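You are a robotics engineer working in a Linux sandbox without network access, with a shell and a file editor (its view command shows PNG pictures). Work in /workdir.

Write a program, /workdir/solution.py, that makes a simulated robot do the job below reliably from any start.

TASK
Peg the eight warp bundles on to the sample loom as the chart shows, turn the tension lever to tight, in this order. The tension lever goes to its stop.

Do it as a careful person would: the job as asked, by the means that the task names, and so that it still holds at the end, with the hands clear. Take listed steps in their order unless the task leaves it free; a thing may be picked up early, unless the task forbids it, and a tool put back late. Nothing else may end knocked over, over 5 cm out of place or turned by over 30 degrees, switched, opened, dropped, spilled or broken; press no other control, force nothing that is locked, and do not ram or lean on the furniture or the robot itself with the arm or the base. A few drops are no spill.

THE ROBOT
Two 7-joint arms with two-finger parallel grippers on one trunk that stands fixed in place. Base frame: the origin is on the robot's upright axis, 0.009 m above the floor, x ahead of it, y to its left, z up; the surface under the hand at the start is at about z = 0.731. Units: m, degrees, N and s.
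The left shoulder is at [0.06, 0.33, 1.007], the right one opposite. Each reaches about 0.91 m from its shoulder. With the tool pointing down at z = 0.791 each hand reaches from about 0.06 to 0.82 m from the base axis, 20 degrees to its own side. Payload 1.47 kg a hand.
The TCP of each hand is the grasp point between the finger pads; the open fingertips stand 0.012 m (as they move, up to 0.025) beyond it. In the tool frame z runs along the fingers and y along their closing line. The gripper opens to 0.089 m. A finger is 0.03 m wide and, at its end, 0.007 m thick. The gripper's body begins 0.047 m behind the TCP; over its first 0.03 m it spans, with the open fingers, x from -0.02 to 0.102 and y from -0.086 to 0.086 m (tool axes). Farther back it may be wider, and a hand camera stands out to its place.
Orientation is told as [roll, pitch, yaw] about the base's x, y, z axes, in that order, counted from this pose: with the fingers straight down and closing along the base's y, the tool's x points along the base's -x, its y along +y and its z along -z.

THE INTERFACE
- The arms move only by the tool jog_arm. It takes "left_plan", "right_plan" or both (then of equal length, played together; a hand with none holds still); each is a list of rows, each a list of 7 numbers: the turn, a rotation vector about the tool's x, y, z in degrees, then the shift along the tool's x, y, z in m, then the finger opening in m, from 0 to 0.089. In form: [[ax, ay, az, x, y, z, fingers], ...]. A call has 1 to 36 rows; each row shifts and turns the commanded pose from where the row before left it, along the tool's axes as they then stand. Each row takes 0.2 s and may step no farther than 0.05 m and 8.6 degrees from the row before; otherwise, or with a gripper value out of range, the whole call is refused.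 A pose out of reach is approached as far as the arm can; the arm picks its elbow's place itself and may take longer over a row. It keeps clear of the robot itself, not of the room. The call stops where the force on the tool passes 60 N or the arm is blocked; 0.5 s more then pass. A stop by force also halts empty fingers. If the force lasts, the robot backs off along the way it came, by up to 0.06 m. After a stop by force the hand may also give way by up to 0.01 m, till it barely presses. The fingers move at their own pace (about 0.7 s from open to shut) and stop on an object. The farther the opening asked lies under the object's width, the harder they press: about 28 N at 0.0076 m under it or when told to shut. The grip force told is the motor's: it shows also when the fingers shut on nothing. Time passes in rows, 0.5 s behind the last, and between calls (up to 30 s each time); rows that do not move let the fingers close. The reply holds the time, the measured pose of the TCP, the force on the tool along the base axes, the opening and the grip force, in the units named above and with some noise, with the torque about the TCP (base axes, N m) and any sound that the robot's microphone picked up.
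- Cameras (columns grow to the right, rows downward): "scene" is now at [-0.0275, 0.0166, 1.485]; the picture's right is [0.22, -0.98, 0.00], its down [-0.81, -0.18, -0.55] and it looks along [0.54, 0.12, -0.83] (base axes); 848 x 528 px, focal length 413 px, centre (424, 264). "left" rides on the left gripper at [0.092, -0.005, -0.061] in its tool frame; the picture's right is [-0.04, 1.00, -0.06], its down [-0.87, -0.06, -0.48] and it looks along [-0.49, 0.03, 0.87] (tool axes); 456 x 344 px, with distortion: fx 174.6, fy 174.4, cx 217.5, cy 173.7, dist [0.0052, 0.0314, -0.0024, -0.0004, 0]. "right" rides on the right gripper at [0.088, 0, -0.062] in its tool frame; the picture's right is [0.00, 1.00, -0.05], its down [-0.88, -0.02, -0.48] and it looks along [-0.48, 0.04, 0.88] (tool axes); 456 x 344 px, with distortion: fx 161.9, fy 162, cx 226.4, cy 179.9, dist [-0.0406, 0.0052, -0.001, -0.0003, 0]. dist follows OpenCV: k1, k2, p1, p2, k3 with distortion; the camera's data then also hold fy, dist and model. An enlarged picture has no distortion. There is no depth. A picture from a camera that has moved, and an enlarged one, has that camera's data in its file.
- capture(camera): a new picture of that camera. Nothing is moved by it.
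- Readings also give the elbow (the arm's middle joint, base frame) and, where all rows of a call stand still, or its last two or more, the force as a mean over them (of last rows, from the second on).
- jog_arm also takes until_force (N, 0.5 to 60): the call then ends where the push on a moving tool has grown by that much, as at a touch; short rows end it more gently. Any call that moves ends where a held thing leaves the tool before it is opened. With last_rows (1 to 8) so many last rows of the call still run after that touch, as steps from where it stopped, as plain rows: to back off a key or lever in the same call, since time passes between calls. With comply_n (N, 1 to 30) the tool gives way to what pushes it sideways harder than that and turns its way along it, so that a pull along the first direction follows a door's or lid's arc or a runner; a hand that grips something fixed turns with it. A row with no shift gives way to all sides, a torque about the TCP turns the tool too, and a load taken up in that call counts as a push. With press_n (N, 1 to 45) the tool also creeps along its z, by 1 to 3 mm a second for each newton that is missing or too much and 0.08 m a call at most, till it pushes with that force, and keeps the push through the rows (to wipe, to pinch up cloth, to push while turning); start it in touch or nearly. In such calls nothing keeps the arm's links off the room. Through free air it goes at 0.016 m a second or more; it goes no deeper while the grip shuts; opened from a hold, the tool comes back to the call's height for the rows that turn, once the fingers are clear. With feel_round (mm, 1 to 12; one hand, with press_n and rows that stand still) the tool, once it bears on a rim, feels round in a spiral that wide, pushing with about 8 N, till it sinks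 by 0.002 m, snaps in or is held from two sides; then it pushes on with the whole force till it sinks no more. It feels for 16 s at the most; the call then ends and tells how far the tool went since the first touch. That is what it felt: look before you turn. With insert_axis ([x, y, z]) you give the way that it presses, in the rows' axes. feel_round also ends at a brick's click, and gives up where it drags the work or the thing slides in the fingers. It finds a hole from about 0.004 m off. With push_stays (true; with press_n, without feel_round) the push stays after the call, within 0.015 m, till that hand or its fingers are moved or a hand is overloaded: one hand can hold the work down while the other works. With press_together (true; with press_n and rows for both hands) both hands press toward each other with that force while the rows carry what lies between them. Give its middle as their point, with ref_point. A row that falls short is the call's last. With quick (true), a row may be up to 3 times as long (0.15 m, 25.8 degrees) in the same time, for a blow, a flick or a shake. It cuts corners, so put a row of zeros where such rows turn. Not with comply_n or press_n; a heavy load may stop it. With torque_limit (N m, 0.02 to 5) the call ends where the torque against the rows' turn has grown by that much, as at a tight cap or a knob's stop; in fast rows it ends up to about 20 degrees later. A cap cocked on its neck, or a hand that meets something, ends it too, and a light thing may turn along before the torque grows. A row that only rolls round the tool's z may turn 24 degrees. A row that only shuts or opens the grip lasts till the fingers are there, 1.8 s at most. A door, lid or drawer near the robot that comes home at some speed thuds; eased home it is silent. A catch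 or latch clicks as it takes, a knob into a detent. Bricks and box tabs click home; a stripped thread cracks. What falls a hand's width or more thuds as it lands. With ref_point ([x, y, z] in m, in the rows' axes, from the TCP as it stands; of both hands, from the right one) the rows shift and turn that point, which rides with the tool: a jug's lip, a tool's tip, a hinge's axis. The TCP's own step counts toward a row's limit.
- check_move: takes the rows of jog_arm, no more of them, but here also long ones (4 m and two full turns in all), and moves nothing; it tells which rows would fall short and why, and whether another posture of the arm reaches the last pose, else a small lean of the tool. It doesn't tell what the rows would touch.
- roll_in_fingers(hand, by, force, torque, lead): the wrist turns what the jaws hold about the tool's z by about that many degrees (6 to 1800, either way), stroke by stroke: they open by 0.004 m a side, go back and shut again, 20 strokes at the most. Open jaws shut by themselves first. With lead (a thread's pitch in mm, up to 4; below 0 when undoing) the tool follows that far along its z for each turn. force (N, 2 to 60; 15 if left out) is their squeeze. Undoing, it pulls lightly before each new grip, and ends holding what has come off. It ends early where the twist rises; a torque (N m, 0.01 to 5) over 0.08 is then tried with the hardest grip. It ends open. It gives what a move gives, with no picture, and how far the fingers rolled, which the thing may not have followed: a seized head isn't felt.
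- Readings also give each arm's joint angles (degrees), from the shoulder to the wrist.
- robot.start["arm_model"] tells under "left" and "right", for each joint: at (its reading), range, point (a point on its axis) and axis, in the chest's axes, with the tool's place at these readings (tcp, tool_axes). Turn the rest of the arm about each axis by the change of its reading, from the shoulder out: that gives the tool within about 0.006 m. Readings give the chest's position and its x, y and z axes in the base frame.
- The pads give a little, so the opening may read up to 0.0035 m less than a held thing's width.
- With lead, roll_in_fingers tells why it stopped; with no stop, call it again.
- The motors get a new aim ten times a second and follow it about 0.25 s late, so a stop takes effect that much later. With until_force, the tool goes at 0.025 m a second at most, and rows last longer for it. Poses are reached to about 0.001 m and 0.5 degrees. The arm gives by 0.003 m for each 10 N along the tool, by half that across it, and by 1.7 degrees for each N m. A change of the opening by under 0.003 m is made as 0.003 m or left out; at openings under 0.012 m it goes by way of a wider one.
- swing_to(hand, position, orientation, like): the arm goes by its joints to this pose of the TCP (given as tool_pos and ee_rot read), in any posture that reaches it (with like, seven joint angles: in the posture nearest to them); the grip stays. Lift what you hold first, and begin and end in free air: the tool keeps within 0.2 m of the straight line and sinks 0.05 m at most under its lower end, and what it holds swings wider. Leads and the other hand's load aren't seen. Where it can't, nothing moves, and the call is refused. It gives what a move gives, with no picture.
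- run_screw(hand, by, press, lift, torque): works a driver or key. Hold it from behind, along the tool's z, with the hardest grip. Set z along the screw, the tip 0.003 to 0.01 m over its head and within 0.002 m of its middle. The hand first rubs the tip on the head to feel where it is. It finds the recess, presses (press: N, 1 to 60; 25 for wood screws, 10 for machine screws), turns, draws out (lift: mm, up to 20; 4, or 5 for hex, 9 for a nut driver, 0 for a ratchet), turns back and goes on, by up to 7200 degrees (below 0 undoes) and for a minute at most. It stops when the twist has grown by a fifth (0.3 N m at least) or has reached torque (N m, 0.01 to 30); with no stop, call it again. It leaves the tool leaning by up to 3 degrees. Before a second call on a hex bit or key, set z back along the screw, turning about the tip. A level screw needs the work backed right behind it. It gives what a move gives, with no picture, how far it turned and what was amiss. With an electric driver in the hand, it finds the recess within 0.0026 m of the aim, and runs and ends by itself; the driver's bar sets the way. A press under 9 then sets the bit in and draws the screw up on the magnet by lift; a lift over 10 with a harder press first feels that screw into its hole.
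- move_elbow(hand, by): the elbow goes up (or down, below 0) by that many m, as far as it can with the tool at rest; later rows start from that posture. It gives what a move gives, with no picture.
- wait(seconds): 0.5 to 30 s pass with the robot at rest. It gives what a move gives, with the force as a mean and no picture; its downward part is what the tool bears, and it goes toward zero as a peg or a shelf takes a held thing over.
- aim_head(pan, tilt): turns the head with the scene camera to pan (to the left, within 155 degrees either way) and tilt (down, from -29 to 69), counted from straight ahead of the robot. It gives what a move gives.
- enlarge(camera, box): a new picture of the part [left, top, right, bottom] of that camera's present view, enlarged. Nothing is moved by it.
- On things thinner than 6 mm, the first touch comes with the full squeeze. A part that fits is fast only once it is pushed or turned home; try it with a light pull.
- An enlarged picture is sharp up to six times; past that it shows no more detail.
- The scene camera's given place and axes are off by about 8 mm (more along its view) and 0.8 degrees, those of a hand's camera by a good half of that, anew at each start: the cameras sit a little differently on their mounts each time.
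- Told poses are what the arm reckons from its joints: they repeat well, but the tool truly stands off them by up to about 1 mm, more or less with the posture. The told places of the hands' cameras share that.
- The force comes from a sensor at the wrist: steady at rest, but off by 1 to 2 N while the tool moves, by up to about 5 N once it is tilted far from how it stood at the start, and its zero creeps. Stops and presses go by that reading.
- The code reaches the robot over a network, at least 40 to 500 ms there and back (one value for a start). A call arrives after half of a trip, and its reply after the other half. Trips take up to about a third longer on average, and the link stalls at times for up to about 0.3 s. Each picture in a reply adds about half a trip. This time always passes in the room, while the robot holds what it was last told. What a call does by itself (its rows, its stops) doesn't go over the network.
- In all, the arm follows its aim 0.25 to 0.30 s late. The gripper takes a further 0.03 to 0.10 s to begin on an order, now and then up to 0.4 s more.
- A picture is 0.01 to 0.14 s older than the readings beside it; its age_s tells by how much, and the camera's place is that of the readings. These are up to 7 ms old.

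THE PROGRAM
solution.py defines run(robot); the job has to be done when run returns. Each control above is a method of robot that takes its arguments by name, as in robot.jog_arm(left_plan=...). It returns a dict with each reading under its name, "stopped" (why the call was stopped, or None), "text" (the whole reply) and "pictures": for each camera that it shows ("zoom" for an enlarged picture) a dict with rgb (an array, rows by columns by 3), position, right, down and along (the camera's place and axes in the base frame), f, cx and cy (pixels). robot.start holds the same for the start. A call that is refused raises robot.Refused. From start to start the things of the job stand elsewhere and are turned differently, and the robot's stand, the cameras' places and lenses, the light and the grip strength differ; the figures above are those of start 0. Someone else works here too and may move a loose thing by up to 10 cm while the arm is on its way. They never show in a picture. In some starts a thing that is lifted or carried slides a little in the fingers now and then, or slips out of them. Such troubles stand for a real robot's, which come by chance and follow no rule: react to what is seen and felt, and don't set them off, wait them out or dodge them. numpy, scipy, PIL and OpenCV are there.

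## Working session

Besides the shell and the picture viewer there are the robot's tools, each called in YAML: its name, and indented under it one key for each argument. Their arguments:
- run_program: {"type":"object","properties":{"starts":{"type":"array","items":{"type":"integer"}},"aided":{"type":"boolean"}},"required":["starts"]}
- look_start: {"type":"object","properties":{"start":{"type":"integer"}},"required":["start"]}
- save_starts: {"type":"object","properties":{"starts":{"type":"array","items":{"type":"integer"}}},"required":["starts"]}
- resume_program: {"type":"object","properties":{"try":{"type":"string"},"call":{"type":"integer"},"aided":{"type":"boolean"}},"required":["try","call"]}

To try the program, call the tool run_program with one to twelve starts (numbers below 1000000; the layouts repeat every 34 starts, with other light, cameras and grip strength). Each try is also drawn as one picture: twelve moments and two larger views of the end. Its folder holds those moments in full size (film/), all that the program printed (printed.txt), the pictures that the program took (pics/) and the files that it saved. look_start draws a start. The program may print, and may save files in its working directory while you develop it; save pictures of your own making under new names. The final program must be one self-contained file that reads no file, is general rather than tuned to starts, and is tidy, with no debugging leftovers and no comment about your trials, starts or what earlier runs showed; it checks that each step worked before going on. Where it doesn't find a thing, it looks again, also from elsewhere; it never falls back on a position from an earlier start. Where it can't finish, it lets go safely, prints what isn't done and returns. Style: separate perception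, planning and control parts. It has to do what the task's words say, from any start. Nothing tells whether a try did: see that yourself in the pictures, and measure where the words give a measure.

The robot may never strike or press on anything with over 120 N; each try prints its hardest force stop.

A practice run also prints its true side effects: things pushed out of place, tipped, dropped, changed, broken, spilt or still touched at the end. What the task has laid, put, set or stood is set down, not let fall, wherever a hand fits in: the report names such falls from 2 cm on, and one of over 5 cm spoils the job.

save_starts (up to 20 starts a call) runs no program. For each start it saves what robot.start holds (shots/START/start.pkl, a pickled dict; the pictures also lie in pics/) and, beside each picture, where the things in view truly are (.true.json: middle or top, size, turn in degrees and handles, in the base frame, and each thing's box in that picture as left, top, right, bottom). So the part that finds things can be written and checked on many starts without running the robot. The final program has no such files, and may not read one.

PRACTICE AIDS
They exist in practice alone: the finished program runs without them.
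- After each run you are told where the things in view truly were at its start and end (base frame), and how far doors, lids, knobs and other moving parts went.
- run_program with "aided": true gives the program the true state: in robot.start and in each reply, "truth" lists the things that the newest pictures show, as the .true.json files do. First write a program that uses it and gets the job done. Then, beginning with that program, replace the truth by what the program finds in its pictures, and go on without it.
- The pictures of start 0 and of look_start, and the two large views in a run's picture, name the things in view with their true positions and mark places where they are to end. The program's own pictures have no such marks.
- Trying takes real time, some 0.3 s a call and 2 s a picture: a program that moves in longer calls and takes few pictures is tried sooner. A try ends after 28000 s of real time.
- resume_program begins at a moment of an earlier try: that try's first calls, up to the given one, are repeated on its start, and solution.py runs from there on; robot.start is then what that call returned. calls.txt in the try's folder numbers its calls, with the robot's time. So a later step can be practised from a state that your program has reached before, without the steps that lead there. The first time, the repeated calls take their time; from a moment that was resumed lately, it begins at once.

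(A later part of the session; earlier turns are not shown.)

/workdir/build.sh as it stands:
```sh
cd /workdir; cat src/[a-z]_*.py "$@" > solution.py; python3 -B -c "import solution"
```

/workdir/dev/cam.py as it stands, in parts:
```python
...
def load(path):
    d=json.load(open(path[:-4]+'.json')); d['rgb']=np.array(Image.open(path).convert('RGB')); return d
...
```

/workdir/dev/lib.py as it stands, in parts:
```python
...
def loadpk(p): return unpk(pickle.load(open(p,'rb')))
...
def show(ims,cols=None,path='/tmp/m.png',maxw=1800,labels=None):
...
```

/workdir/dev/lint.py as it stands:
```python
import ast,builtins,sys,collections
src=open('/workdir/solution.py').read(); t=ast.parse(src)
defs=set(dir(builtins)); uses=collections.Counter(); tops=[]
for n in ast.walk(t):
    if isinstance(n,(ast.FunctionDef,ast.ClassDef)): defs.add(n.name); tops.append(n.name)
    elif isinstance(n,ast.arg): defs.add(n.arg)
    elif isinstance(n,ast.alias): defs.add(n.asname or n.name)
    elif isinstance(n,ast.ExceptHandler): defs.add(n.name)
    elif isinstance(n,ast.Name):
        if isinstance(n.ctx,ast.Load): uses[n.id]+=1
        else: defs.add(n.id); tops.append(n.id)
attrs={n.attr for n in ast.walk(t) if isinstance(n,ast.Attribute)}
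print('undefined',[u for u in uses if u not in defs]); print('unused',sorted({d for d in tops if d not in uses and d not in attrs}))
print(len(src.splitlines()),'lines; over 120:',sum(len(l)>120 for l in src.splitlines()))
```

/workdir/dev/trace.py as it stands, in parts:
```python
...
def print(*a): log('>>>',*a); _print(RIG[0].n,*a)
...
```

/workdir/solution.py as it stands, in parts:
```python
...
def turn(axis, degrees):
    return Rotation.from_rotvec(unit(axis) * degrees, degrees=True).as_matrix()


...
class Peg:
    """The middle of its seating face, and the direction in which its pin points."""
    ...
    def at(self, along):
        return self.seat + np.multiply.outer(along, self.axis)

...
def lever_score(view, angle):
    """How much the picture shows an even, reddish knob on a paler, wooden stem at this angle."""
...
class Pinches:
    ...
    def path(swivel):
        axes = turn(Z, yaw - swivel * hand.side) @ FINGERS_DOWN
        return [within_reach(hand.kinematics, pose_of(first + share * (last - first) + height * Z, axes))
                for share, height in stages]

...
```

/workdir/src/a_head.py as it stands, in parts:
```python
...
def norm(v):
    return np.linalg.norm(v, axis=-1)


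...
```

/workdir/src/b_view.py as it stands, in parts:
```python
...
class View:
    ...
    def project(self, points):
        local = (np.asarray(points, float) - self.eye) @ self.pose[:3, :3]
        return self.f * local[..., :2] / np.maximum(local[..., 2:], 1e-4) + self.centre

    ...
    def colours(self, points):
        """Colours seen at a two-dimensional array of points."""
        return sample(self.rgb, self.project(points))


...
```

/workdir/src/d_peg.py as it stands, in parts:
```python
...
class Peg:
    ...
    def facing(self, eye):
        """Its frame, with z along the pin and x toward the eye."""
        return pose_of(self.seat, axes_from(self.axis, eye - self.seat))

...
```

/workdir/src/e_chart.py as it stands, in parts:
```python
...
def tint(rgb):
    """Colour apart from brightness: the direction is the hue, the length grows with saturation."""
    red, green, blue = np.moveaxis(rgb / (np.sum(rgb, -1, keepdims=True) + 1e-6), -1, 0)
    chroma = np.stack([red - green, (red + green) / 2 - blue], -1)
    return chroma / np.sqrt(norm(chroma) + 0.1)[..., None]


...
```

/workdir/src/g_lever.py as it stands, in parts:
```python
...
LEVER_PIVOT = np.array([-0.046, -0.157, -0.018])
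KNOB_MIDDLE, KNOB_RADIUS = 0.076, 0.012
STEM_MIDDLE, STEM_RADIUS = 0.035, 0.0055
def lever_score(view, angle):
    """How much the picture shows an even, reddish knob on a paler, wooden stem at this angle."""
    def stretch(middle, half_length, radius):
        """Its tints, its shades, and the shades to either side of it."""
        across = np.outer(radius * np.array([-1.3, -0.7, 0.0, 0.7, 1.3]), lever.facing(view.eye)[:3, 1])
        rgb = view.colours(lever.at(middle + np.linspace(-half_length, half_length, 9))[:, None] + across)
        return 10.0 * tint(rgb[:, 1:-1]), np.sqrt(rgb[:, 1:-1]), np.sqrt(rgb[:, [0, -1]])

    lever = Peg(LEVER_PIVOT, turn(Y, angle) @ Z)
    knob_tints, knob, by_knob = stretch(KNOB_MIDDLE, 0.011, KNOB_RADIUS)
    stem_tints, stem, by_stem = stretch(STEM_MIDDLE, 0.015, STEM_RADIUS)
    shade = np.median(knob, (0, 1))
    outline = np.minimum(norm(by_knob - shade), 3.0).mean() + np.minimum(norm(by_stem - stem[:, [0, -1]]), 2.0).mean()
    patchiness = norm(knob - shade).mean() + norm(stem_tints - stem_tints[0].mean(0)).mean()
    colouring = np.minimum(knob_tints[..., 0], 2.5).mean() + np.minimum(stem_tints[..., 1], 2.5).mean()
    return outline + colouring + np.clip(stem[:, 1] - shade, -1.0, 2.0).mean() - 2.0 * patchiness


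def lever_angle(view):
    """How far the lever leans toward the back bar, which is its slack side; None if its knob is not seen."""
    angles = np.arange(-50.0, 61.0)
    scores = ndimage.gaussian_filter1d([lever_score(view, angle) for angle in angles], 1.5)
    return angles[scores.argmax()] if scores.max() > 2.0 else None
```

```bash
cd /workdir; sh build.sh dev/trace.py; cat dev/trace.py | head -80; cat dev/lg.sh
```

```text
# ---- development tracing ----
import pickle, time, functools, traceback
np.set_printoptions(precision=4, suppress=True, linewidth=200)
RIG=[None]; OUT=[]
_print=print; TROUBLES=[]
def log(*a):
    with open('log.txt','a') as f: _print(f"[{getattr(RIG[0],'n',0)} t={RIG[0].readings['t']:.0f}]",*a,file=f)
def print(*a): log('>>>',*a); _print(RIG[0].n,*a)
def pk(o):
    if isinstance(o,View): return dict(view=1,rgb=np.clip(o.rgb,0,255).astype(np.uint8),pose=o.pose,f=o.f,centre=o.centre)
    if isinstance(o,(list,tuple)): return [pk(x) for x in o]
    if isinstance(o,dict): return {k:pk(x) for k,x in o.items()}
    return o
def keep(tag,o): pickle.dump(pk(o),open(f"d_{RIG[0].n:04d}_{tag}.pkl",'wb'))
def hook(owner,name,after=None,before=None):
    g=globals(); f=g[name] if owner is None else getattr(owner,name)
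    def w(*a,**k):
        if before: before(*a,**k)
        r=f(*a,**k)
        if after: after(r,*a,**k)
        return r
    g.__setitem__(name,w) if owner is None else setattr(owner,name,w)
import sys
def who(n=3):
    f=sys._getframe(n)
    while f.f_code.co_name in ('w','move','grip','carry','<lambda>','<genexpr>','move_over','swing'): f=f.f_back
    return f.f_code.co_name
def _call(r,rig,control,**k):
    RIG[0]=rig; rig.n=getattr(rig,'n',0)+1
    h=[l for l in r['text'].split('\n') if l.startswith('heard')]
    if r.get('stopped') or h: log('  !',who(),control,r.get('stopped'),h,[(x.width,x.force) for x in rig.hands])
hook(Rig,'call',_call)
def _at(hand,reply,loaded=False):
    if not loaded and not reply['stopped'] and not hand.is_at(hand.aim): log('  ! astray',who(),hand.name,hand.pose[:3,3]-hand.aim[:3,3],rotvec(hand.aim[:3,:3].T@hand.pose[:3,:3]),hand.joints,reply['text'][:200].replace('\n','|'))
hook(Hand,'arrived',before=_at)
def _seek(r,view,guesses,*a):
    log('  seek',who(),round(r[1],2),r[0].seat,r[0].axis.round(2),'gap',round(r[0].gap(guesses[0])*1000,1)); keep('peg_'+who(),[view,r[0].seat,r[0].axis,r[1]])
hook(None,'seek_peg',_seek)
def _fb(r,view,pegs,pal): log('survey',{b.lane:(len(b.pegs),int(b.shows.sum()),b.under or '') for b in r}); keep('survey',[view,[(p.seat,p.axis) for p in pegs],pal,np.ones(3)])
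hook(None,'find_bundles',_fb)
def _kind(g): return 'CORD' if not g.peg else 'END' if g.opening>0.04 else 'head' if g.opening<0.03 else 'HEAD'
hook(None,'find_by_cord',lambda r,v,a,l,c:log('by cord',l,r and (int(r.shows.sum()),r.cord.mean(0))))
def _lp(loom,angle):
    f=sys._getframe(2)
    if f.f_code.co_name=='beside' and f.f_locals['height']==0.07:
        l=f.f_back.f_locals; log('loads',' '.join(f'{a:.1f}:{b:.0f}' for a,b in zip(l['angles'],l['loads'])))
hook(None,'lever_pose',before=_lp)
hook(None,'sight_holes',lambda r,v,l:log('  holes',len(r)))
hook(None,'find_loom',lambda r,v,l:log('  find_loom',r and r.numbers()))
hook(None,'read_chart',lambda r,v:(log('  chart',None if r is None else r.round().astype(int).tolist()),keep('chart',v)))
hook(Table,'choose',lambda r,t:log('CHOOSE lane',r[1].lane,_kind(r[0]),round(r[0].cost,2),r[0].pose[:3,3],r[0].pose[:3,2].round(2)))
def _la(r,t,h,g): log('  again',_kind(r),round(r.cost,2),r.pose[:3,3],r.pose[:3,2].round(2))
hook(Table,'look_again',_la)
hook(Hand,'feel_toward',lambda r,h,goal,step,f,most:log('  felt',r,((h.pose[:3,3]-goal[:3,3])*1000).round(1),h.force-f))
hook(Hand,'let_go',before=lambda h,o:who() in ('pinch','lift','catch') and (log('  LET GO',who(),h.width,h.force),keep('view_fail',h.enlarge([0,0,456,344]))))
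hook(Table,'pinch',lambda r,t,h,*a:log('pinched',h.width,h.held and h.held.at(HEAD_MIDDLE),h.force))
hook(Table,'hangs_alone',lambda r,t,h,b:r or log('HOOKED'))
hook(Table,'look_out',lambda r,t,h,*a:h.has_peg and (log('  hook check',len(r[1])),keep('view_hook',r[0])))
hook(Table,'lay_down',lambda r,t,h:log('laid down',t.loom.local(h.pose[:3,3])))
hook(Station,'catch',lambda r,s,h:log('catch',h.name,h.width,'length',round(s.length,3),h.joints.round()))
hook(Station,'let_hang',lambda r,s,h:log('let_hang',h.name,h.width))
hook(Station,'inspect',lambda r,s:log('inspect',r,[h.held and (round(angle_between(h.held.axis,HELD.axis)),((h.held.at(HEAD_MIDDLE)-HELD.at(HEAD_MIDDLE))*1000).round(1)) for h in s.rig.hands]))
hook(None,'share_out',lambda r,hands,loom,lane:log('LANE',lane,[(h.name,loom.local(s.hole)[0].round(2),round(s.yaw-loom.yaw)) for h,s in r.items()]))
hook(None,'enter',lambda r,h,s,f:log('enter',h.name,r,((apply(h.pose,h.held.at(PIN_TIP))-s.hole)*1000).round(1),h.force-f))
hook(None,'is_seated',lambda r,v,h:log('seated' if r else 'NOT SEATED'))
hook(None,'press_home',lambda r,h,s:log('PRESS',h.name,r))
hook(None,'refit_held',lambda r,v,h:log('refit','FAILED' if r is h else ((r.seat-h.seat)*1000).round(1)))
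def _look(r,h,*a):
    w=who()
    if w in ('bring_over','sits'): keep('view_'+w,[r,h.pose,h.held and [h.held.seat,h.held.axis],a[0]])
hook(Hand,'look',_look)
def _ch(r,v,g):
    if who()=='bring_over': log('hole',None if r is None else ((r-g)*1000).round(1))
hook(None,'centre_hole',_ch)
hook(Hand,'relax',before=lambda h,f:who()=='push_down' and log('  push',h.name,(h.force-f).round(),'z',round(h.pose[2,3]*1000,1),'clicks',h.rig.clicks))
hook(None,'lever_angle',lambda r,v:(log('lever',r),keep('lever',v)))
hook(None,'pull_lever',lambda r,*a:log('stop at',r))
hook(None,'measure_loom',lambda r,rig,l:(log('loom',r.numbers()),keep('loom',[r.numbers(),[h.correction for h in rig.hands]])))
#!/bin/bash
# compact log
f=$1/log.txt; [ -f $f ] || f=$1/printed.txt
sed -e 's/the force on the tool changed by as much as was asked; the commanded pose now lies on the row.s line, as far along as the tool got/FORCE/; s/; the commanded pose is now the measured one//; s/jog_arm //; s/array//g; s/np.float64//g; s/stopped in //; s/  */ /g' $f
```

run_program:
  starts: [90,111]

```text
start 90: the program ran to its end; ended at 2095 s after 1090 calls; force stops 0; side effects: none; picture: runs/033_start90/film.png
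truly, at the start (base frame, m): warp bundle middle [0.54, 0.398, 0.762]; warp peg middle [0.425, 0.415, 0.763], turned 90.0 degrees; warp peg middle [0.657, 0.395, 0.757], turned -56.0 degrees; warp bundle middle [0.522, -0.244, 0.762]; warp peg middle [0.456, -0.272, 0.763], turned -119.0 degrees; warp peg middle [0.619, -0.239, 0.757], turned 172.0 degrees; warp bundle middle [0.484, 0.554, 0.757]; warp peg middle [0.544, 0.565, 0.761], turned 154.0 degrees; warp peg middle [0.484, 0.595, 0.757], turned 97.0 degrees; warp bundle middle [0.517, -0.166, 0.762]; warp peg middle [0.418, -0.2, 0.763], turned -58.0 degrees; warp peg middle [0.617, -0.186, 0.757], turned -10.0 degrees; warp bundle middle [0.403, 0.429, 0.762]; warp peg middle [0.298, 0.418, 0.757], turned 9.0 degrees; warp peg middle [0.501, 0.443, 0.763], turned 61.0 degrees; warp bundle middle [0.546, -0.118, 0.76]
truly, at the end (base frame, m): warp bundle middle [0.467, 0.234, 0.826]; warp peg middle [0.587, 0.231, 0.834], turned -45.0 degrees; warp peg middle [0.347, 0.237, 0.834], turned 59.0 degrees; warp bundle middle [0.466, 0.204, 0.826]; warp peg middle [0.347, 0.207, 0.834], turned 9.0 degrees; warp peg middle [0.586, 0.201, 0.835], turned 95.0 degrees; warp bundle middle [0.465, 0.174, 0.826]; warp peg middle [0.346, 0.177, 0.834], turned 62.0 degrees; warp peg middle [0.585, 0.171, 0.833], turned 14.0 degrees; warp bundle middle [0.465, 0.144, 0.826]; warp peg middle [0.345, 0.147, 0.834], turned -164.0 degrees; warp peg middle [0.584, 0.141, 0.833], turned -78.0 degrees; warp bundle middle [0.464, 0.114, 0.826]; warp peg middle [0.345, 0.117, 0.834], turned -162.0 degrees; warp peg middle [0.583, 0.111, 0.834], turned 115.0 degrees; warp bundle middle [0.463, 0.084, 0.826]
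1090 All bundles are pegged on as the chart shows, and the lever is at tight.

start 111: the program ran to its end; ended at 1812 s after 1106 calls; force stops 0; side effects: none; picture: runs/033_start111/film.png
truly, at the start (base frame, m): warp bundle middle [0.542, 0.381, 0.744]; warp peg middle [0.44, 0.418, 0.744], turned -180.0 degrees; warp peg middle [0.651, 0.364, 0.738], turned 137.0 degrees; warp bundle middle [0.649, -0.284, 0.747]; warp peg middle [0.697, -0.339, 0.738], turned 149.0 degrees; warp peg middle [0.681, -0.286, 0.738], turned 60.0 degrees; warp bundle middle [0.548, 0.482, 0.744]; warp peg middle [0.45, 0.449, 0.744], turned -161.0 degrees; warp peg middle [0.652, 0.507, 0.738], turned 179.0 degrees; warp bundle middle [0.574, -0.231, 0.744]; warp peg middle [0.463, -0.265, 0.744], turned 33.0 degrees; warp peg middle [0.684, -0.224, 0.738], turned 167.0 degrees; warp bundle middle [0.499, 0.285, 0.733]; warp peg middle [0.439, 0.289, 0.738], turned 97.0 degrees; warp peg middle [0.603, 0.283, 0.738], turned 34.0 degrees; warp bundle middle [0.562, -0.165, 0.739]
truly, at the end (base frame, m): warp bundle middle [0.491, 0.206, 0.807]; warp peg middle [0.371, 0.201, 0.815], turned -73.0 degrees; warp peg middle [0.61, 0.212, 0.815], turned -130.0 degrees; warp bundle middle [0.492, 0.176, 0.806]; warp peg middle [0.373, 0.171, 0.815], turned -134.0 degrees; warp peg middle [0.611, 0.182, 0.815], turned 112.0 degrees; warp bundle middle [0.494, 0.146, 0.806]; warp peg middle [0.613, 0.152, 0.816], turned 17.0 degrees; warp peg middle [0.374, 0.141, 0.815], turned -82.0 degrees; warp bundle middle [0.495, 0.116, 0.806]; warp peg middle [0.375, 0.111, 0.815], turned 163.0 degrees; warp peg middle [0.614, 0.122, 0.816], turned 95.0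 degrees; warp bundle middle [0.496, 0.086, 0.807]; warp peg middle [0.616, 0.092, 0.815], turned 17.0 degrees; warp peg middle [0.377, 0.081, 0.816], turned -133.0 degrees; warp bundle middle [0.498, 0.056, 0.807]
1106 All bundles are pegged on as the chart shows, and the lever is at tight.
```

```bash
cd /workdir; for s in 90 111; do echo == $s; bash dev/lg.sh runs/033_start$s | grep -E "lever|loads|stop at|>>>|enter .* False|NOT SEATED|PRESS" | cut -c1-600; done
```

```text
== 90
[1035 t=2017] lever 35.0
[1077 t=2070] loads 39.4:0 37.3:0 35.7:0 33.4:0 32.5:4 30.0:4 28.4:4 26.8:5 25.1:5 22.5:4 20.6:4 18.5:4 16.9:4 14.5:4 12.7:4 11.0:4 8.6:4 7.6:5 5.6:5 3.8:4 1.5:5 -0.6:5 -2.7:4 -4.5:5 -6.9:4 -8.5:4 -11.0:4 -12.6:4 -15.0:4 -16.5:4 -18.6:4 -20.7:4 -21.6:5 -23.6:5 -25.6:6 -25.9:9 -26.1:12 -26.5:15 -26.7:19
[1078 t=2072] stop at -26.71261833273245
[1081 t=2076] lever -17.0
[1090 t=2095] >>> All bundles are pegged on as the chart shows, and the lever is at tight.
== 111
[1051 t=1747] lever 35.0
[1093 t=1791] loads 39.3:1 37.1:0 35.5:1 33.2:1 32.0:4 30.7:4 28.4:4 26.3:5 24.7:5 22.6:6 20.7:6 18.7:6 17.2:6 14.7:5 12.8:5 10.9:5 9.5:6 7.8:6 5.6:6 4.0:6 1.6:6 0.2:6 -2.5:5 -4.0:6 -6.0:5 -8.3:5 -10.5:5 -12.4:5 -14.5:5 -16.3:5 -18.1:5 -20.6:5 -21.7:6 -23.2:6 -24.8:7 -25.1:10 -25.7:13 -26.0:16 -26.3:19
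[1094 t=1793] stop at -26.26869066295454
[1097 t=1796] lever -24.0
[1106 t=1812] >>> All bundles are pegged on as the chart shows, and the lever is at tight.
```

```bash
cd /workdir; ls runs/033_start90/*lever* runs/033_start111/*lever*; cat dev/lib.py; cat > /tmp/lv.py <<'E'
import sys,glob; sys.path.insert(0,'/workdir'); sys.path.insert(0,'/workdir/dev')
from lib import *
import solution as S, numpy as np, cv2
ims=[];labels=[]
for f in sorted(glob.glob('runs/033_start*/d_*_lever.pkl')):
    v=loadpk(f)
    angles=np.arange(-50.,61.)
    sc=S.ndimage.gaussian_filter1d([S.lever_score(v,a) for a in angles],1.5)
    a=angles[sc.argmax()]
    print(f,a,sc.max().round(2),[(int(x),round(float(y),1)) for x,y in zip(angles,sc) if abs(x-a)<12 and x%2==0])
    im=np.clip(v.rgb,0,255).astype(np.uint8).copy()
    for ang,c in ((a,(0,255,0)),(-25,(0,255,255))):
        l=S.Peg(S.LEVER_PIVOT,S.turn(S.Y,ang)@S.Z)
        p=v.project(l.at(np.array([0,0.09])))
        cv2.line(im,tuple(int(x) for x in p[0][:2]),tuple(int(x) for x in p[1][:2]),c,1)
    ims.append(im);labels.append(f[5:])
show(ims,2,labels=labels)
E
rm -f /tmp/m.png; grep -n "def " src/b_view.py; python3 -B /tmp/lv.py
```

```text
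runs/033_start111/d_1051_lever.pkl
runs/033_start111/d_1097_lever.pkl
runs/033_start90/d_1035_lever.pkl
runs/033_start90/d_1081_lever.pkl
import glob, pickle, sys, os, time, json
for _f in sorted(glob.glob('/workdir/src/[a-z]_*.py')): exec(compile(open(_f).read(), _f, 'exec'))
from PIL import Image
np.set_printoptions(precision=4, suppress=True, linewidth=200)
def unpk(o):
    if isinstance(o,dict) and o.get('view')==1: return View(o['rgb'].astype(np.float32),o['pose'],o['f'],o['centre'])
    if isinstance(o,list): return [unpk(x) for x in o]
    if isinstance(o,dict): return {k:unpk(x) for k,x in o.items()}
    return o
def loadpk(p): return unpk(pickle.load(open(p,'rb')))
def u8(a):
    a=np.clip(a,0,255).astype(np.uint8)
    return np.ascontiguousarray(np.repeat(a[...,None],3,2) if a.ndim==2 else a)
def show(ims,cols=None,path='/tmp/m.png',maxw=1800,labels=None):
    ims=[u8(i) for i in ims]; cols=cols or len(ims)
    h=max(i.shape[0] for i in ims); w=max(i.shape[1] for i in ims)
    W=np.zeros((h*((len(ims)+cols-1)//cols),w*cols,3),np.uint8)
    for k,i in enumerate(ims):
        if labels: cv2.putText(i,str(labels[k]),(2,14),0,0.5,(255,255,0),1)
        W[(k//cols)*h:(k//cols)*h+i.shape[0],(k%cols)*w:(k%cols)*w+i.shape[1]]=i
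    im=Image.fromarray(W)
    if im.width>maxw: im=im.resize((maxw,int(im.height*maxw/im.width)),Image.LANCZOS)
    im.save(path)
def pic(path):
    d=json.load(open(path[:-4]+'.json')); d['rgb']=np.array(Image.open(path).convert('RGB')); return view_of(d)
def survey(s):
    """Survey of dev start s with corrected camera poses."""
    new=s in (4,6,7,8,10); d=loadpk(f'/workdir/runs/{"009" if new else "008"}_start{s}/survey.pkl')
    def fix(o,c):
        if isinstance(o,View): o.pose=o.pose@c
        elif isinstance(o,list): [fix(x,c) for x in o]
    for k,v in d.items():
        if isinstance(k,tuple) and k[1] in ('left','right') and not new: fix(v,d['corr'][k[1]])
    for h in d['sight']: fix(d['sight'][h],d['corr'][h])
    d['loom']=Loom.from_numbers(d['loom']); return d
def plane(v,frame,ax,const,r0,r1,res=0.0005,grid=0.02):
    """Rectify on a plane of the frame; ax=(vertical axis, horizontal axis)."""
    a=np.arange(r0[1],r0[0],-res); b=np.arange(r1[0],r1[1],res); P=np.full((len(a),len(b),3),const,float)
    P[...,ax[0]]=a[:,None]; P[...,ax[1]]=b[None,:]; W=apply(frame,P); im=u8(v.colours(W)*v.shows(W)[...,None])
    for g in np.arange(-1,1,grid):
        i=int(round((r0[1]-g)/res)); j=int(round((g-r1[0])/res))
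        if 0<=i<len(a): im[i,::4]=(0,255,255); cv2.putText(im,str(round(g*1000)),(0,i),0,0.35,(255,255,0),1)
        if 0<=j<len(b): im[::4,j]=(0,255,255); cv2.putText(im,str(round(g*1000)),(j,10),0,0.35,(255,255,0),1)
    return im
def drawpeg(v,pegs,size=450,margin=0.012,inner=True):
    pegs=pegs if isinstance(pegs,list) else [pegs]
    px=v.project(pegs[0].ends); c=px.mean(0); r=(0.026+margin)*v.f/((pegs[0].seat-v.eye)@v.pose[:3,2]); k=size/(2*r)
    M=np.array([[k,0,size/2-k*c[0]],[0,k,size/2-k*c[1]]]); im=u8(cv2.warpAffine(v.rgb,M,(size,size),flags=cv2.INTER_CUBIC))
    for p,col in zip(pegs,[(0,255,0),(255,0,0),(0,128,255)]*9):
        for q in v.project(peg_edges(p,v.eye,inner)[0])@M[:,:2].T+M[:,2]: cv2.circle(im,tuple(int(x) for x in np.clip(np.round(q*4),-9999,9999)),4,col,-1,cv2.LINE_AA,2)
    return im
def survey2(s):
    d=loadpk(f'/workdir/runs/017_start{s}/survey.pkl'); d['loom']=Loom.from_numbers(d['loom']); return d
DEV=[0,1,2,3,5,6,7,8,9,10,11]
14:    def eye(self):
17:    def seen_from(self, pose):
20:    def within(self, frame):
24:    def project(self, points):
28:    def rays(self, pixels):
32:    def on_level(self, pixels, z):
36:    def shows(self, points, margin=0.0):
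40:    def colours(self, points):
45:def sample(image, pixels):
50:def blur(image, sigma):
54:def disc(radius):
59:def peaks(score, spacing, least):
65:def camera_pose(picture):
70:def view_of(picture):
75:def stitch(whole, parts):
79:    def spread(view, image):
runs/033_start111/d_1051_lever.pkl 35.0 7.32 [(24, 3.5), (26, 4.2), (28, 4.2), (30, 4.5), (32, 5.9), (34, 7.3), (36, 6.6), (38, 3.9), (40, 2.3), (42, 1.5), (44, 0.5), (46, -0.8)]
runs/033_start111/d_1097_lever.pkl -24.0 6.51 [(-34, -1.1), (-32, 0.1), (-30, 1.8), (-28, 3.8), (-26, 5.8), (-24, 6.5), (-22, 5.1), (-20, 4.3), (-18, 3.9), (-16, 2.9), (-14, 2.5)]
runs/033_start90/d_1035_lever.pkl 35.0 7.06 [(24, 2.4), (26, 3.6), (28, 4.1), (30, 4.2), (32, 5.3), (34, 7.0), (36, 6.1), (38, 2.6), (40, 0.5), (42, -0.3), (44, -1.0), (46, -1.6)]
runs/033_start90/d_1081_lever.pkl -17.0 4.84 [(-28, 1.9), (-26, 3.6), (-24, 4.7), (-22, 4.2), (-20, 3.8), (-18, 4.6), (-16, 4.8), (-14, 4.0), (-12, 3.2), (-10, 2.8), (-8, 2.5), (-6, 1.4)]
```

View /tmp/m.png

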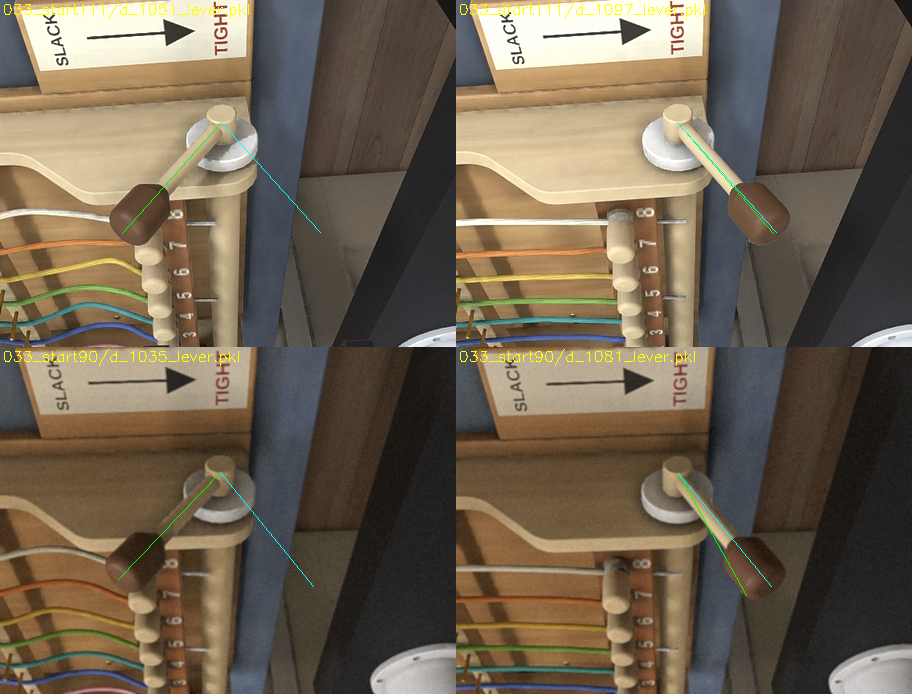

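```bash
cd /workdir; ls runs/*/d_*lever.pkl | wc -l; for r in 028 029 031 032; do ls runs/${r}_* | grep -v '^$' | wc -l; done; du -sh runs; ls runs/033_start90 | grep -v pkl; bash dev/lg.sh runs/033_start111 | grep -E "!|LET GO|HOOK" | grep -v "click" | cut -c1-200 | head -20;  bash dev/lg.sh runs/033_start90 | grep -E "!|LET GO|HOOK" | grep -v "click" | cut -c1-200 | head -20
```

```text
180
1677
1804
12
10
8.9G	runs
calls.txt
film
film.png
log.txt
pics
printed.txt
solution.py
[127 t=235] ! push_down None ['heard: snap'] [(0.0156, ([ 2.4, -1. , 18.1])), (0.0156, ([0.8, 1.3, 3.9]))]
[146 t=252] ! push_down None ['heard: snap'] [(0.0156, ([ 4.2, -2.3, 2.1])), (0.0156, ([ 1.6, 3.2, 15.6]))]
[261 t=457] ! push_down None ['heard: snap'] [(0.0156, ([ 2. , -1.2, 19. ])), (0.0156, ([1.4, 2.2, 1.9]))]
[280 t=475] ! push_down None ['heard: snap'] [(0.0156, ([ 2.9, -1.1, 3.2])), (0.0156, ([ 1.6, 3.1, 16.6]))]
[396 t=684] ! push_down None ['heard: snap'] [(0.0156, ([ 1.6, -1.3, 16.7])), (0.0156, ([2.4, 0.8, 2.7]))]
[408 t=695] ! push_down None ['heard: snap'] [(0.0156, ([ 4.2, -2.1, 2.3])), (0.0156, ([-0.7, -2.4, 19.2]))]
[464 t=821] ! let_hang row 6 (right hand): FORCE [] [(0.016, ([ 0.1, -0.8, -1.7])), (0.0152, ([ 0.1, -1.3, 2.6]))]
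[508 t=881] ! push_down None ['heard: snap'] [(0.016, ([ 2.9, -1.8, 16.7])), (0.0156, ([1.1, 1.1, 3.6]))]
[526 t=898] ! push_down None ['heard: snap'] [(0.016, ([ 4.3, -1.4, 2.3])), (0.0156, ([-0.5, -0.9, 20.1]))]
[590 t=1034] ! let_hang row 7 (left hand): FORCE [] [(0.0156, ([ 0.2, -0.8, 2.1])), (0.0156, ([ 0. , -0.9, -0.5]))]
[647 t=1110] ! push_down None ['heard: snap'] [(0.0156, ([ 3.2, -2.2, 20.7])), (0.0156, ([1.2, 1. , 4.2]))]
[662 t=1124] ! push_down None ['heard: snap'] [(0.0156, ([ 3.1, -1.9, 4.2])), (0.0156, ([ 0.5, 0.2, 17.1]))]
[728 t=1265] ! let_hang row 9 (left hand): FORCE [] [(0.0152, ([ 0.2, -1. , 3.3])), (0.0156, ([-0.3, -0.9, -1.4]))]
[773 t=1326] ! push_down None ['heard: snap'] [(0.0156, ([ 3. , -1. , 16.2])), (0.0156, ([ 0. , -0.9, 3. ]))]
[795 t=1346] ! push_down None ['heard: snap'] [(0.0156, ([ 4.1, -1. , 3. ])), (0.0156, ([ 0.9, 1. , 17.8]))]
[900 t=1521] ! push_down None ['heard: snap'] [(0.0156, ([ 2.5, -2.3, 18.4])), (0.0156, ([1. , 1.1, 3.8]))]
[917 t=1537] ! push_down None ['heard: snap'] [(0.0156, ([ 4.4, -3.1, 3.5])), (0.0156, ([-0.1, -0.2, 20.2]))]
[1019 t=1710] ! push_down None ['heard: snap'] [(0.0156, ([ 1.6, -0.3, 16.2])), (0.016, ([ 0.5, -0.1, 3.1]))]
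[1037 t=1726] ! push_down None ['heard: snap'] [(0.0156, ([ 4.6, -1. , 2.4])), (0.016, ([ 0.6, 0.6, 15.9]))]
[118 t=256] ! push_down None ['heard: snap'] [(0.0159, ([ 0.4, -0.8, 12.8])), (0.0159, ([0. , 0.4, 2.7]))]
[136 t=277] ! push_down None ['heard: snap'] [(0.0159, ([ 2.4, -1.3, 0.5])), (0.0155, ([ 0.4, 0.4, 16.3]))]
[243 t=508] ! push_down None ['heard: snap'] [(0.0155, ([-2.1, -0.1, 14.3])), (0.0155, ([ 2.7, 0.1, -0.1]))]
[260 t=527] ! push_down None ['heard: snap'] [(0.0155, ([2.4, 1. , 2.3])), (0.0155, ([-0.2, 0.1, 15.1]))]
[363 t=746] ! push_down None ['heard: snap'] [(0.0155, ([ 0.3, 1. , 11.2])), (0.0155, ([1.7, 1.7, 3.1]))]
[379 t=764] ! push_down None ['heard: snap'] [(0.0155, ([ 2.8, -0.4, 1.3])), (0.0155, ([ 0.4, -0.7, 16.3]))]
[484 t=982] ! push_down None ['heard: snap'] [(0.0155, ([ 0.2, 0.7, 14. ])), (0.0155, ([0.4, 1.2, 3.4]))]
[500 t=1000] ! push_down None ['heard: snap'] [(0.0155, ([ 2.9, -0.9, 1.7])), (0.0155, ([ 0.2, 2.1, 12.1]))]
[558 t=1133] ! let_hang row 7 (right hand): FORCE [] [(0.0155, ([-1.4, -0.4, -2.8])), (0.0466, ([0.1, 1. , 2. ]))]
[654 t=1319] ! push_down None ['heard: snap'] [(0.0155, ([ 1.9, -0.4, 14.8])), (0.0155, ([1. , 1.8, 3.2]))]
[667 t=1334] ! push_down None ['heard: snap'] [(0.0155, ([ 3.6, -0.6, 1. ])), (0.0155, ([-0.6, 1.9, 13.9]))]
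[730 t=1482] ! let_hang row 11 (left hand): FORCE [] [(0.0152, ([-0.6, -0.3, 1.3])), (0.0159, ([-0.8, 1. , -1.8]))]
[774 t=1552] ! push_down None ['heard: snap'] [(0.0155, ([ 0.2, 0.4, 12.8])), (0.0159, ([0.3, 1.5, 0.3]))]
[790 t=1570] ! push_down None ['heard: snap'] [(0.0155, ([2.8, 0.8, 1.2])), (0.0159, ([-0.3, 2.2, 14.5]))]
[891 t=1767] ! push_down None ['heard: snap'] [(0.0159, ([-0.4, 1.5, 13.9])), (0.0155, ([1.6, 2.6, 3. ]))]
[907 t=1785] ! push_down None ['heard: snap'] [(0.0159, ([2.3, 0.7, 2.4])), (0.0155, ([-0.1, 0.4, 14.8]))]
[1005 t=1976] ! push_down None ['heard: snap'] [(0.0155, ([-0.8, 1.6, 12.4])), (0.0159, ([-0.2, 1.2, 2.5]))]
[1021 t=1994] ! push_down None ['heard: snap'] [(0.0155, ([1.9, 2.5, 2. ])), (0.0159, ([-1.2, 0.4, 13.7]))]
```

```bash
cd /workdir; cat > /tmp/lv2.py <<'E'
import sys,glob; sys.path.insert(0,'/workdir/dev')
from lib import *
V=[]
for f in sorted(glob.glob('runs/*/d_*_lever.pkl')):
    try: V.append((f,loadpk(f)))
    except Exception as e: print('bad',f)
def parts(view, angle):
    def stretch(middle, half_length, radius):
        across = np.outer(radius * np.array([-1.3, -0.7, 0.0, 0.7, 1.3]), lever.facing(view.eye)[:3, 1])
        rgb = view.colours(lever.at(middle + np.linspace(-half_length, half_length, 9))[:, None] + across)
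        return 10.0 * tint(rgb), np.sqrt(rgb[:, 1:-1]), np.sqrt(rgb[:, [0, -1]])
    lever = Peg(LEVER_PIVOT, turn(Y, angle) @ Z)
    kt, knob, by_knob = stretch(KNOB_MIDDLE, 0.011, KNOB_RADIUS)
    st, stem, by_stem = stretch(STEM_MIDDLE, 0.015, STEM_RADIUS)
    knob_tints,stem_tints=kt[:,1:-1],st[:,1:-1]
    shade = np.median(knob, (0, 1))
    ok=np.minimum(norm(by_knob - shade), 3.0).mean(0); os_=np.minimum(norm(by_stem - stem[:, [0, -1]]), 2.0).mean(0)
    return [ok.mean(),ok.min(),os_.mean(),os_.min(),norm(knob - shade).mean(),norm(stem_tints - stem_tints[0].mean(0)).mean(),
      np.minimum(knob_tints[..., 0], 2.5).mean() + np.minimum(stem_tints[..., 1], 2.5).mean(), np.clip(stem[:, 1] - shade, -1.0, 2.0).mean()]
angles=np.arange(-50.,61.)
P=np.array([[parts(v,a) for a in angles] for f,v in V])
np.save('/tmp/P.npy',P)
from collections import Counter
for name,w in dict(now=[1,0,1,0,-2,-2,1,1],kmin=[0,1,1,0,-2,-2,1,1],both=[0,1,0,1,-2,-2,1,1],k15=[0,1.5,1,0,-2,-2,1,1],mix=[1,1,1,0,-2,-2,1,1]).items():
    sc=ndimage.gaussian_filter1d(P@np.array(w,float),1.5,axis=1)
    a=angles[sc.argmax(1)]
    margin=[]
    for s,x in zip(sc,a):
        t=35 if x>5 else -24
        margin.append(s[abs(angles-t)<=3].max()-s[abs(angles-t)>=7].max())
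    print(name,sorted(Counter(a.astype(int).tolist()).items()),'min best',sc.max(1).min().round(2),'margins',np.sort(margin)[:8].round(2))
E
python3 -B /tmp/lv2.py
```

```text
now [(-26, 1), (-25, 28), (-24, 49), (-23, 15), (-17, 1), (32, 2), (33, 11), (34, 33), (35, 16), (36, 23), (38, 1)] min best 4.23 margins [-0.09  0.65  0.69  0.72  0.73  0.82  0.89  0.91]
kmin [(-26, 2), (-25, 27), (-24, 50), (-23, 14), (-17, 1), (32, 1), (33, 12), (34, 31), (35, 18), (36, 23), (38, 1)] min best 3.52 margins [-0.33  0.38  0.58  0.59  0.6   0.61  0.61  0.65]
both [(-26, 2), (-25, 20), (-24, 52), (-23, 19), (-17, 1), (31, 1), (32, 1), (33, 13), (34, 32), (35, 17), (36, 21), (38, 1)] min best 3.29 margins [-0.46  0.34  0.5   0.51  0.52  0.52  0.56  0.56]
k15 [(-26, 2), (-25, 31), (-24, 46), (-23, 13), (-17, 1), (-16, 1), (32, 1), (33, 11), (34, 31), (35, 19), (36, 23), (38, 1)] min best 4.15 margins [-0.77 -0.15  0.06  0.09  0.11  0.11  0.14  0.17]
mix [(-26, 2), (-25, 30), (-24, 40), (-23, 13), (-18, 2), (-17, 6), (-16, 1), (32, 1), (33, 11), (34, 31), (35, 19), (36, 23), (38, 1)] min best 5.47 margins [-0.92 -0.33 -0.13 -0.1  -0.1  -0.09 -0.07 -0.03]
```

```bash
cd /workdir; cat > /tmp/lv3.py <<'E'
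import numpy as np
from scipy import ndimage
from collections import Counter
P=np.load('/tmp/P.npy'); angles=np.arange(-50.,61.)
T=np.where(angles[ndimage.gaussian_filter1d(P@np.array([1,0,1,0,-2,-2,1,1.]),1.5,axis=1).argmax(1)]>5,35,-24)
for name,w in dict(now=[1,0,1,0,-2,-2,1,1],s2=[1,0,2,0,-2,-2,1,1],p1=[1,0,1,0,-1,-2,1,1],s2p1=[1,0,2,0,-1,-2,1,1],t3=[1,0,1,0,-2,-4,1,1],c2=[1,0,1,0,-2,-2,2,1],b2=[1,0,1,0,-2,-2,1,2],s2b2=[1,0,2,0,-2,-2,1,2]).items():
    sc=ndimage.gaussian_filter1d(P@np.array(w,float),1.5,axis=1)
    a=angles[sc.argmax(1)]
    margin=[s[abs(angles-t)<=3].max()-s[abs(angles-t)>=7].max() for s,t in zip(sc,T)]
    print(name,sorted(Counter(a.astype(int).tolist()).items()),'min best',sc.max(1).min().round(2),'margins',np.sort(margin)[:8].round(2))
E
python3 -B /tmp/lv3.py
```

```text
now [(-26, 1), (-25, 28), (-24, 49), (-23, 15), (-17, 1), (32, 2), (33, 11), (34, 33), (35, 16), (36, 23), (38, 1)] min best 4.23 margins [-0.09  0.65  0.69  0.72  0.73  0.82  0.89  0.91]
s2 [(-26, 1), (-25, 26), (-24, 49), (-23, 17), (-17, 1), (31, 1), (32, 2), (33, 12), (34, 34), (35, 14), (36, 22), (38, 1)] min best 5.92 margins [-0.22  0.6   0.66  0.74  0.76  0.76  0.77  0.78]
p1 [(-26, 1), (-25, 20), (-24, 56), (-23, 16), (-22, 1), (31, 1), (32, 2), (33, 13), (34, 31), (35, 15), (36, 19), (37, 4), (38, 1)] min best 5.93 margins [0.42 0.46 0.8  1.02 1.1  1.11 1.14 1.16]
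s2p1 [(-26, 1), (-25, 18), (-24, 57), (-23, 17), (-22, 1), (31, 1), (32, 3), (33, 14), (34, 31), (35, 13), (36, 17), (37, 6), (39, 1)] min best 7.62 margins [0.34 0.49 0.81 0.98 0.98 1.06 1.09 1.14]
t3 [(-26, 1), (-25, 22), (-24, 53), (-23, 17), (-22, 1), (31, 1), (32, 3), (33, 12), (34, 33), (35, 13), (36, 19), (37, 4), (38, 1)] min best 3.45 margins [0.13 0.15 0.88 0.91 1.03 1.13 1.32 1.38]
c2 [(-26, 1), (-25, 27), (-24, 51), (-23, 15), (32, 1), (33, 10), (34, 34), (35, 17), (36, 23), (38, 1)] min best 7.08 margins [0.75 1.02 1.4  1.57 1.74 1.75 1.76 1.78]
b2 [(-26, 1), (-25, 28), (-24, 50), (-23, 15), (32, 2), (33, 11), (34, 33), (35, 16), (36, 23), (38, 1)] min best 6.23 margins [0.24 0.7  1.03 1.11 1.11 1.15 1.18 1.32]
s2b2 [(-26, 1), (-25, 26), (-24, 50), (-23, 17), (31, 1), (32, 2), (33, 12), (34, 34), (35, 14), (36, 22), (38, 1)] min best 7.91 margins [0.11 0.77 0.99 1.09 1.12 1.19 1.2  1.22]
```

```bash
cd /workdir; cat >> /tmp/lv3.py <<'E'
for w in ([1,0,1,0,-2,-2,1,1.],[1,0,1,0,-2,-2,2,1.]):
    sc=ndimage.gaussian_filter1d(P@np.array(w),1.5,axis=1)
    print('background',np.percentile([s[abs(angles-t)>=25].max() for s,t in zip(sc,T)],[5,50,90,100]).round(2),'true',np.percentile(sc.max(1),[0,5,50]).round(2))
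E
python3 -B /tmp/lv3.py | tail -2
```

```text
background [0.67 2.01 3.38 4.33] true [4.23 4.31 6.88]
background [2.36 5.02 7.18 8.51] true [ 7.08  7.2  11.14]
```

```bash
cd /workdir; python3 - <<'E'
p='src/g_lever.py'; s=open(p).read()
a="return outline + colouring + np.clip(stem[:, 1] - shade, -1.0, 2.0).mean() - 2.0 * patchiness"
assert a in s
s=s.replace(a,"return outline + np.clip(stem[:, 1] - shade, -1.0, 2.0).mean() + 2.0 * (colouring - patchiness)")
s=s.replace("scores.max() > 2.0","scores.max() > 4.5")
open(p,'w').write(s)
E
sh build.sh; python3 dev/lint.py; grep -nE "pickle|open\(|imwrite|log\(|trace|start [0-9]" solution.py; python3 -B - <<'E'
import sys,glob; sys.path.insert(0,'/workdir/dev')
from lib import *
from collections import Counter
print(sorted(Counter(float(lever_angle(loadpk(f))) for f in sorted(glob.glob('runs/*/d_*_lever.pkl'))).items()))
E
md5sum solution.py
```

```text
undefined []
unused ['_', '__init__']
2243 lines; over 120: 0
660:    tone = np.log(np.minimum(rgb[..., 0], 1.25 * rgb[..., 1]))
700:def trace_cord(view, colour, ends, hidden):
752:            _, cord = trace_cord(view, colour, [start], ~area)
782:        _, cord = max((trace_cord(view, palette[lane], way, hidden) for way in itertools.permutations(ends)),
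812:    warmth, brightness = np.log((rgb[..., 0] + 8.0) / (rgb[..., 2] + 8.0)), rgb.min(-1)
[(-26.0, 1), (-25.0, 27), (-24.0, 51), (-23.0, 15), (32.0, 1), (33.0, 10), (34.0, 34), (35.0, 17), (36.0, 23), (38.0, 1)]
958418fe742c7a6de76c2dac560d9911  solution.py
```

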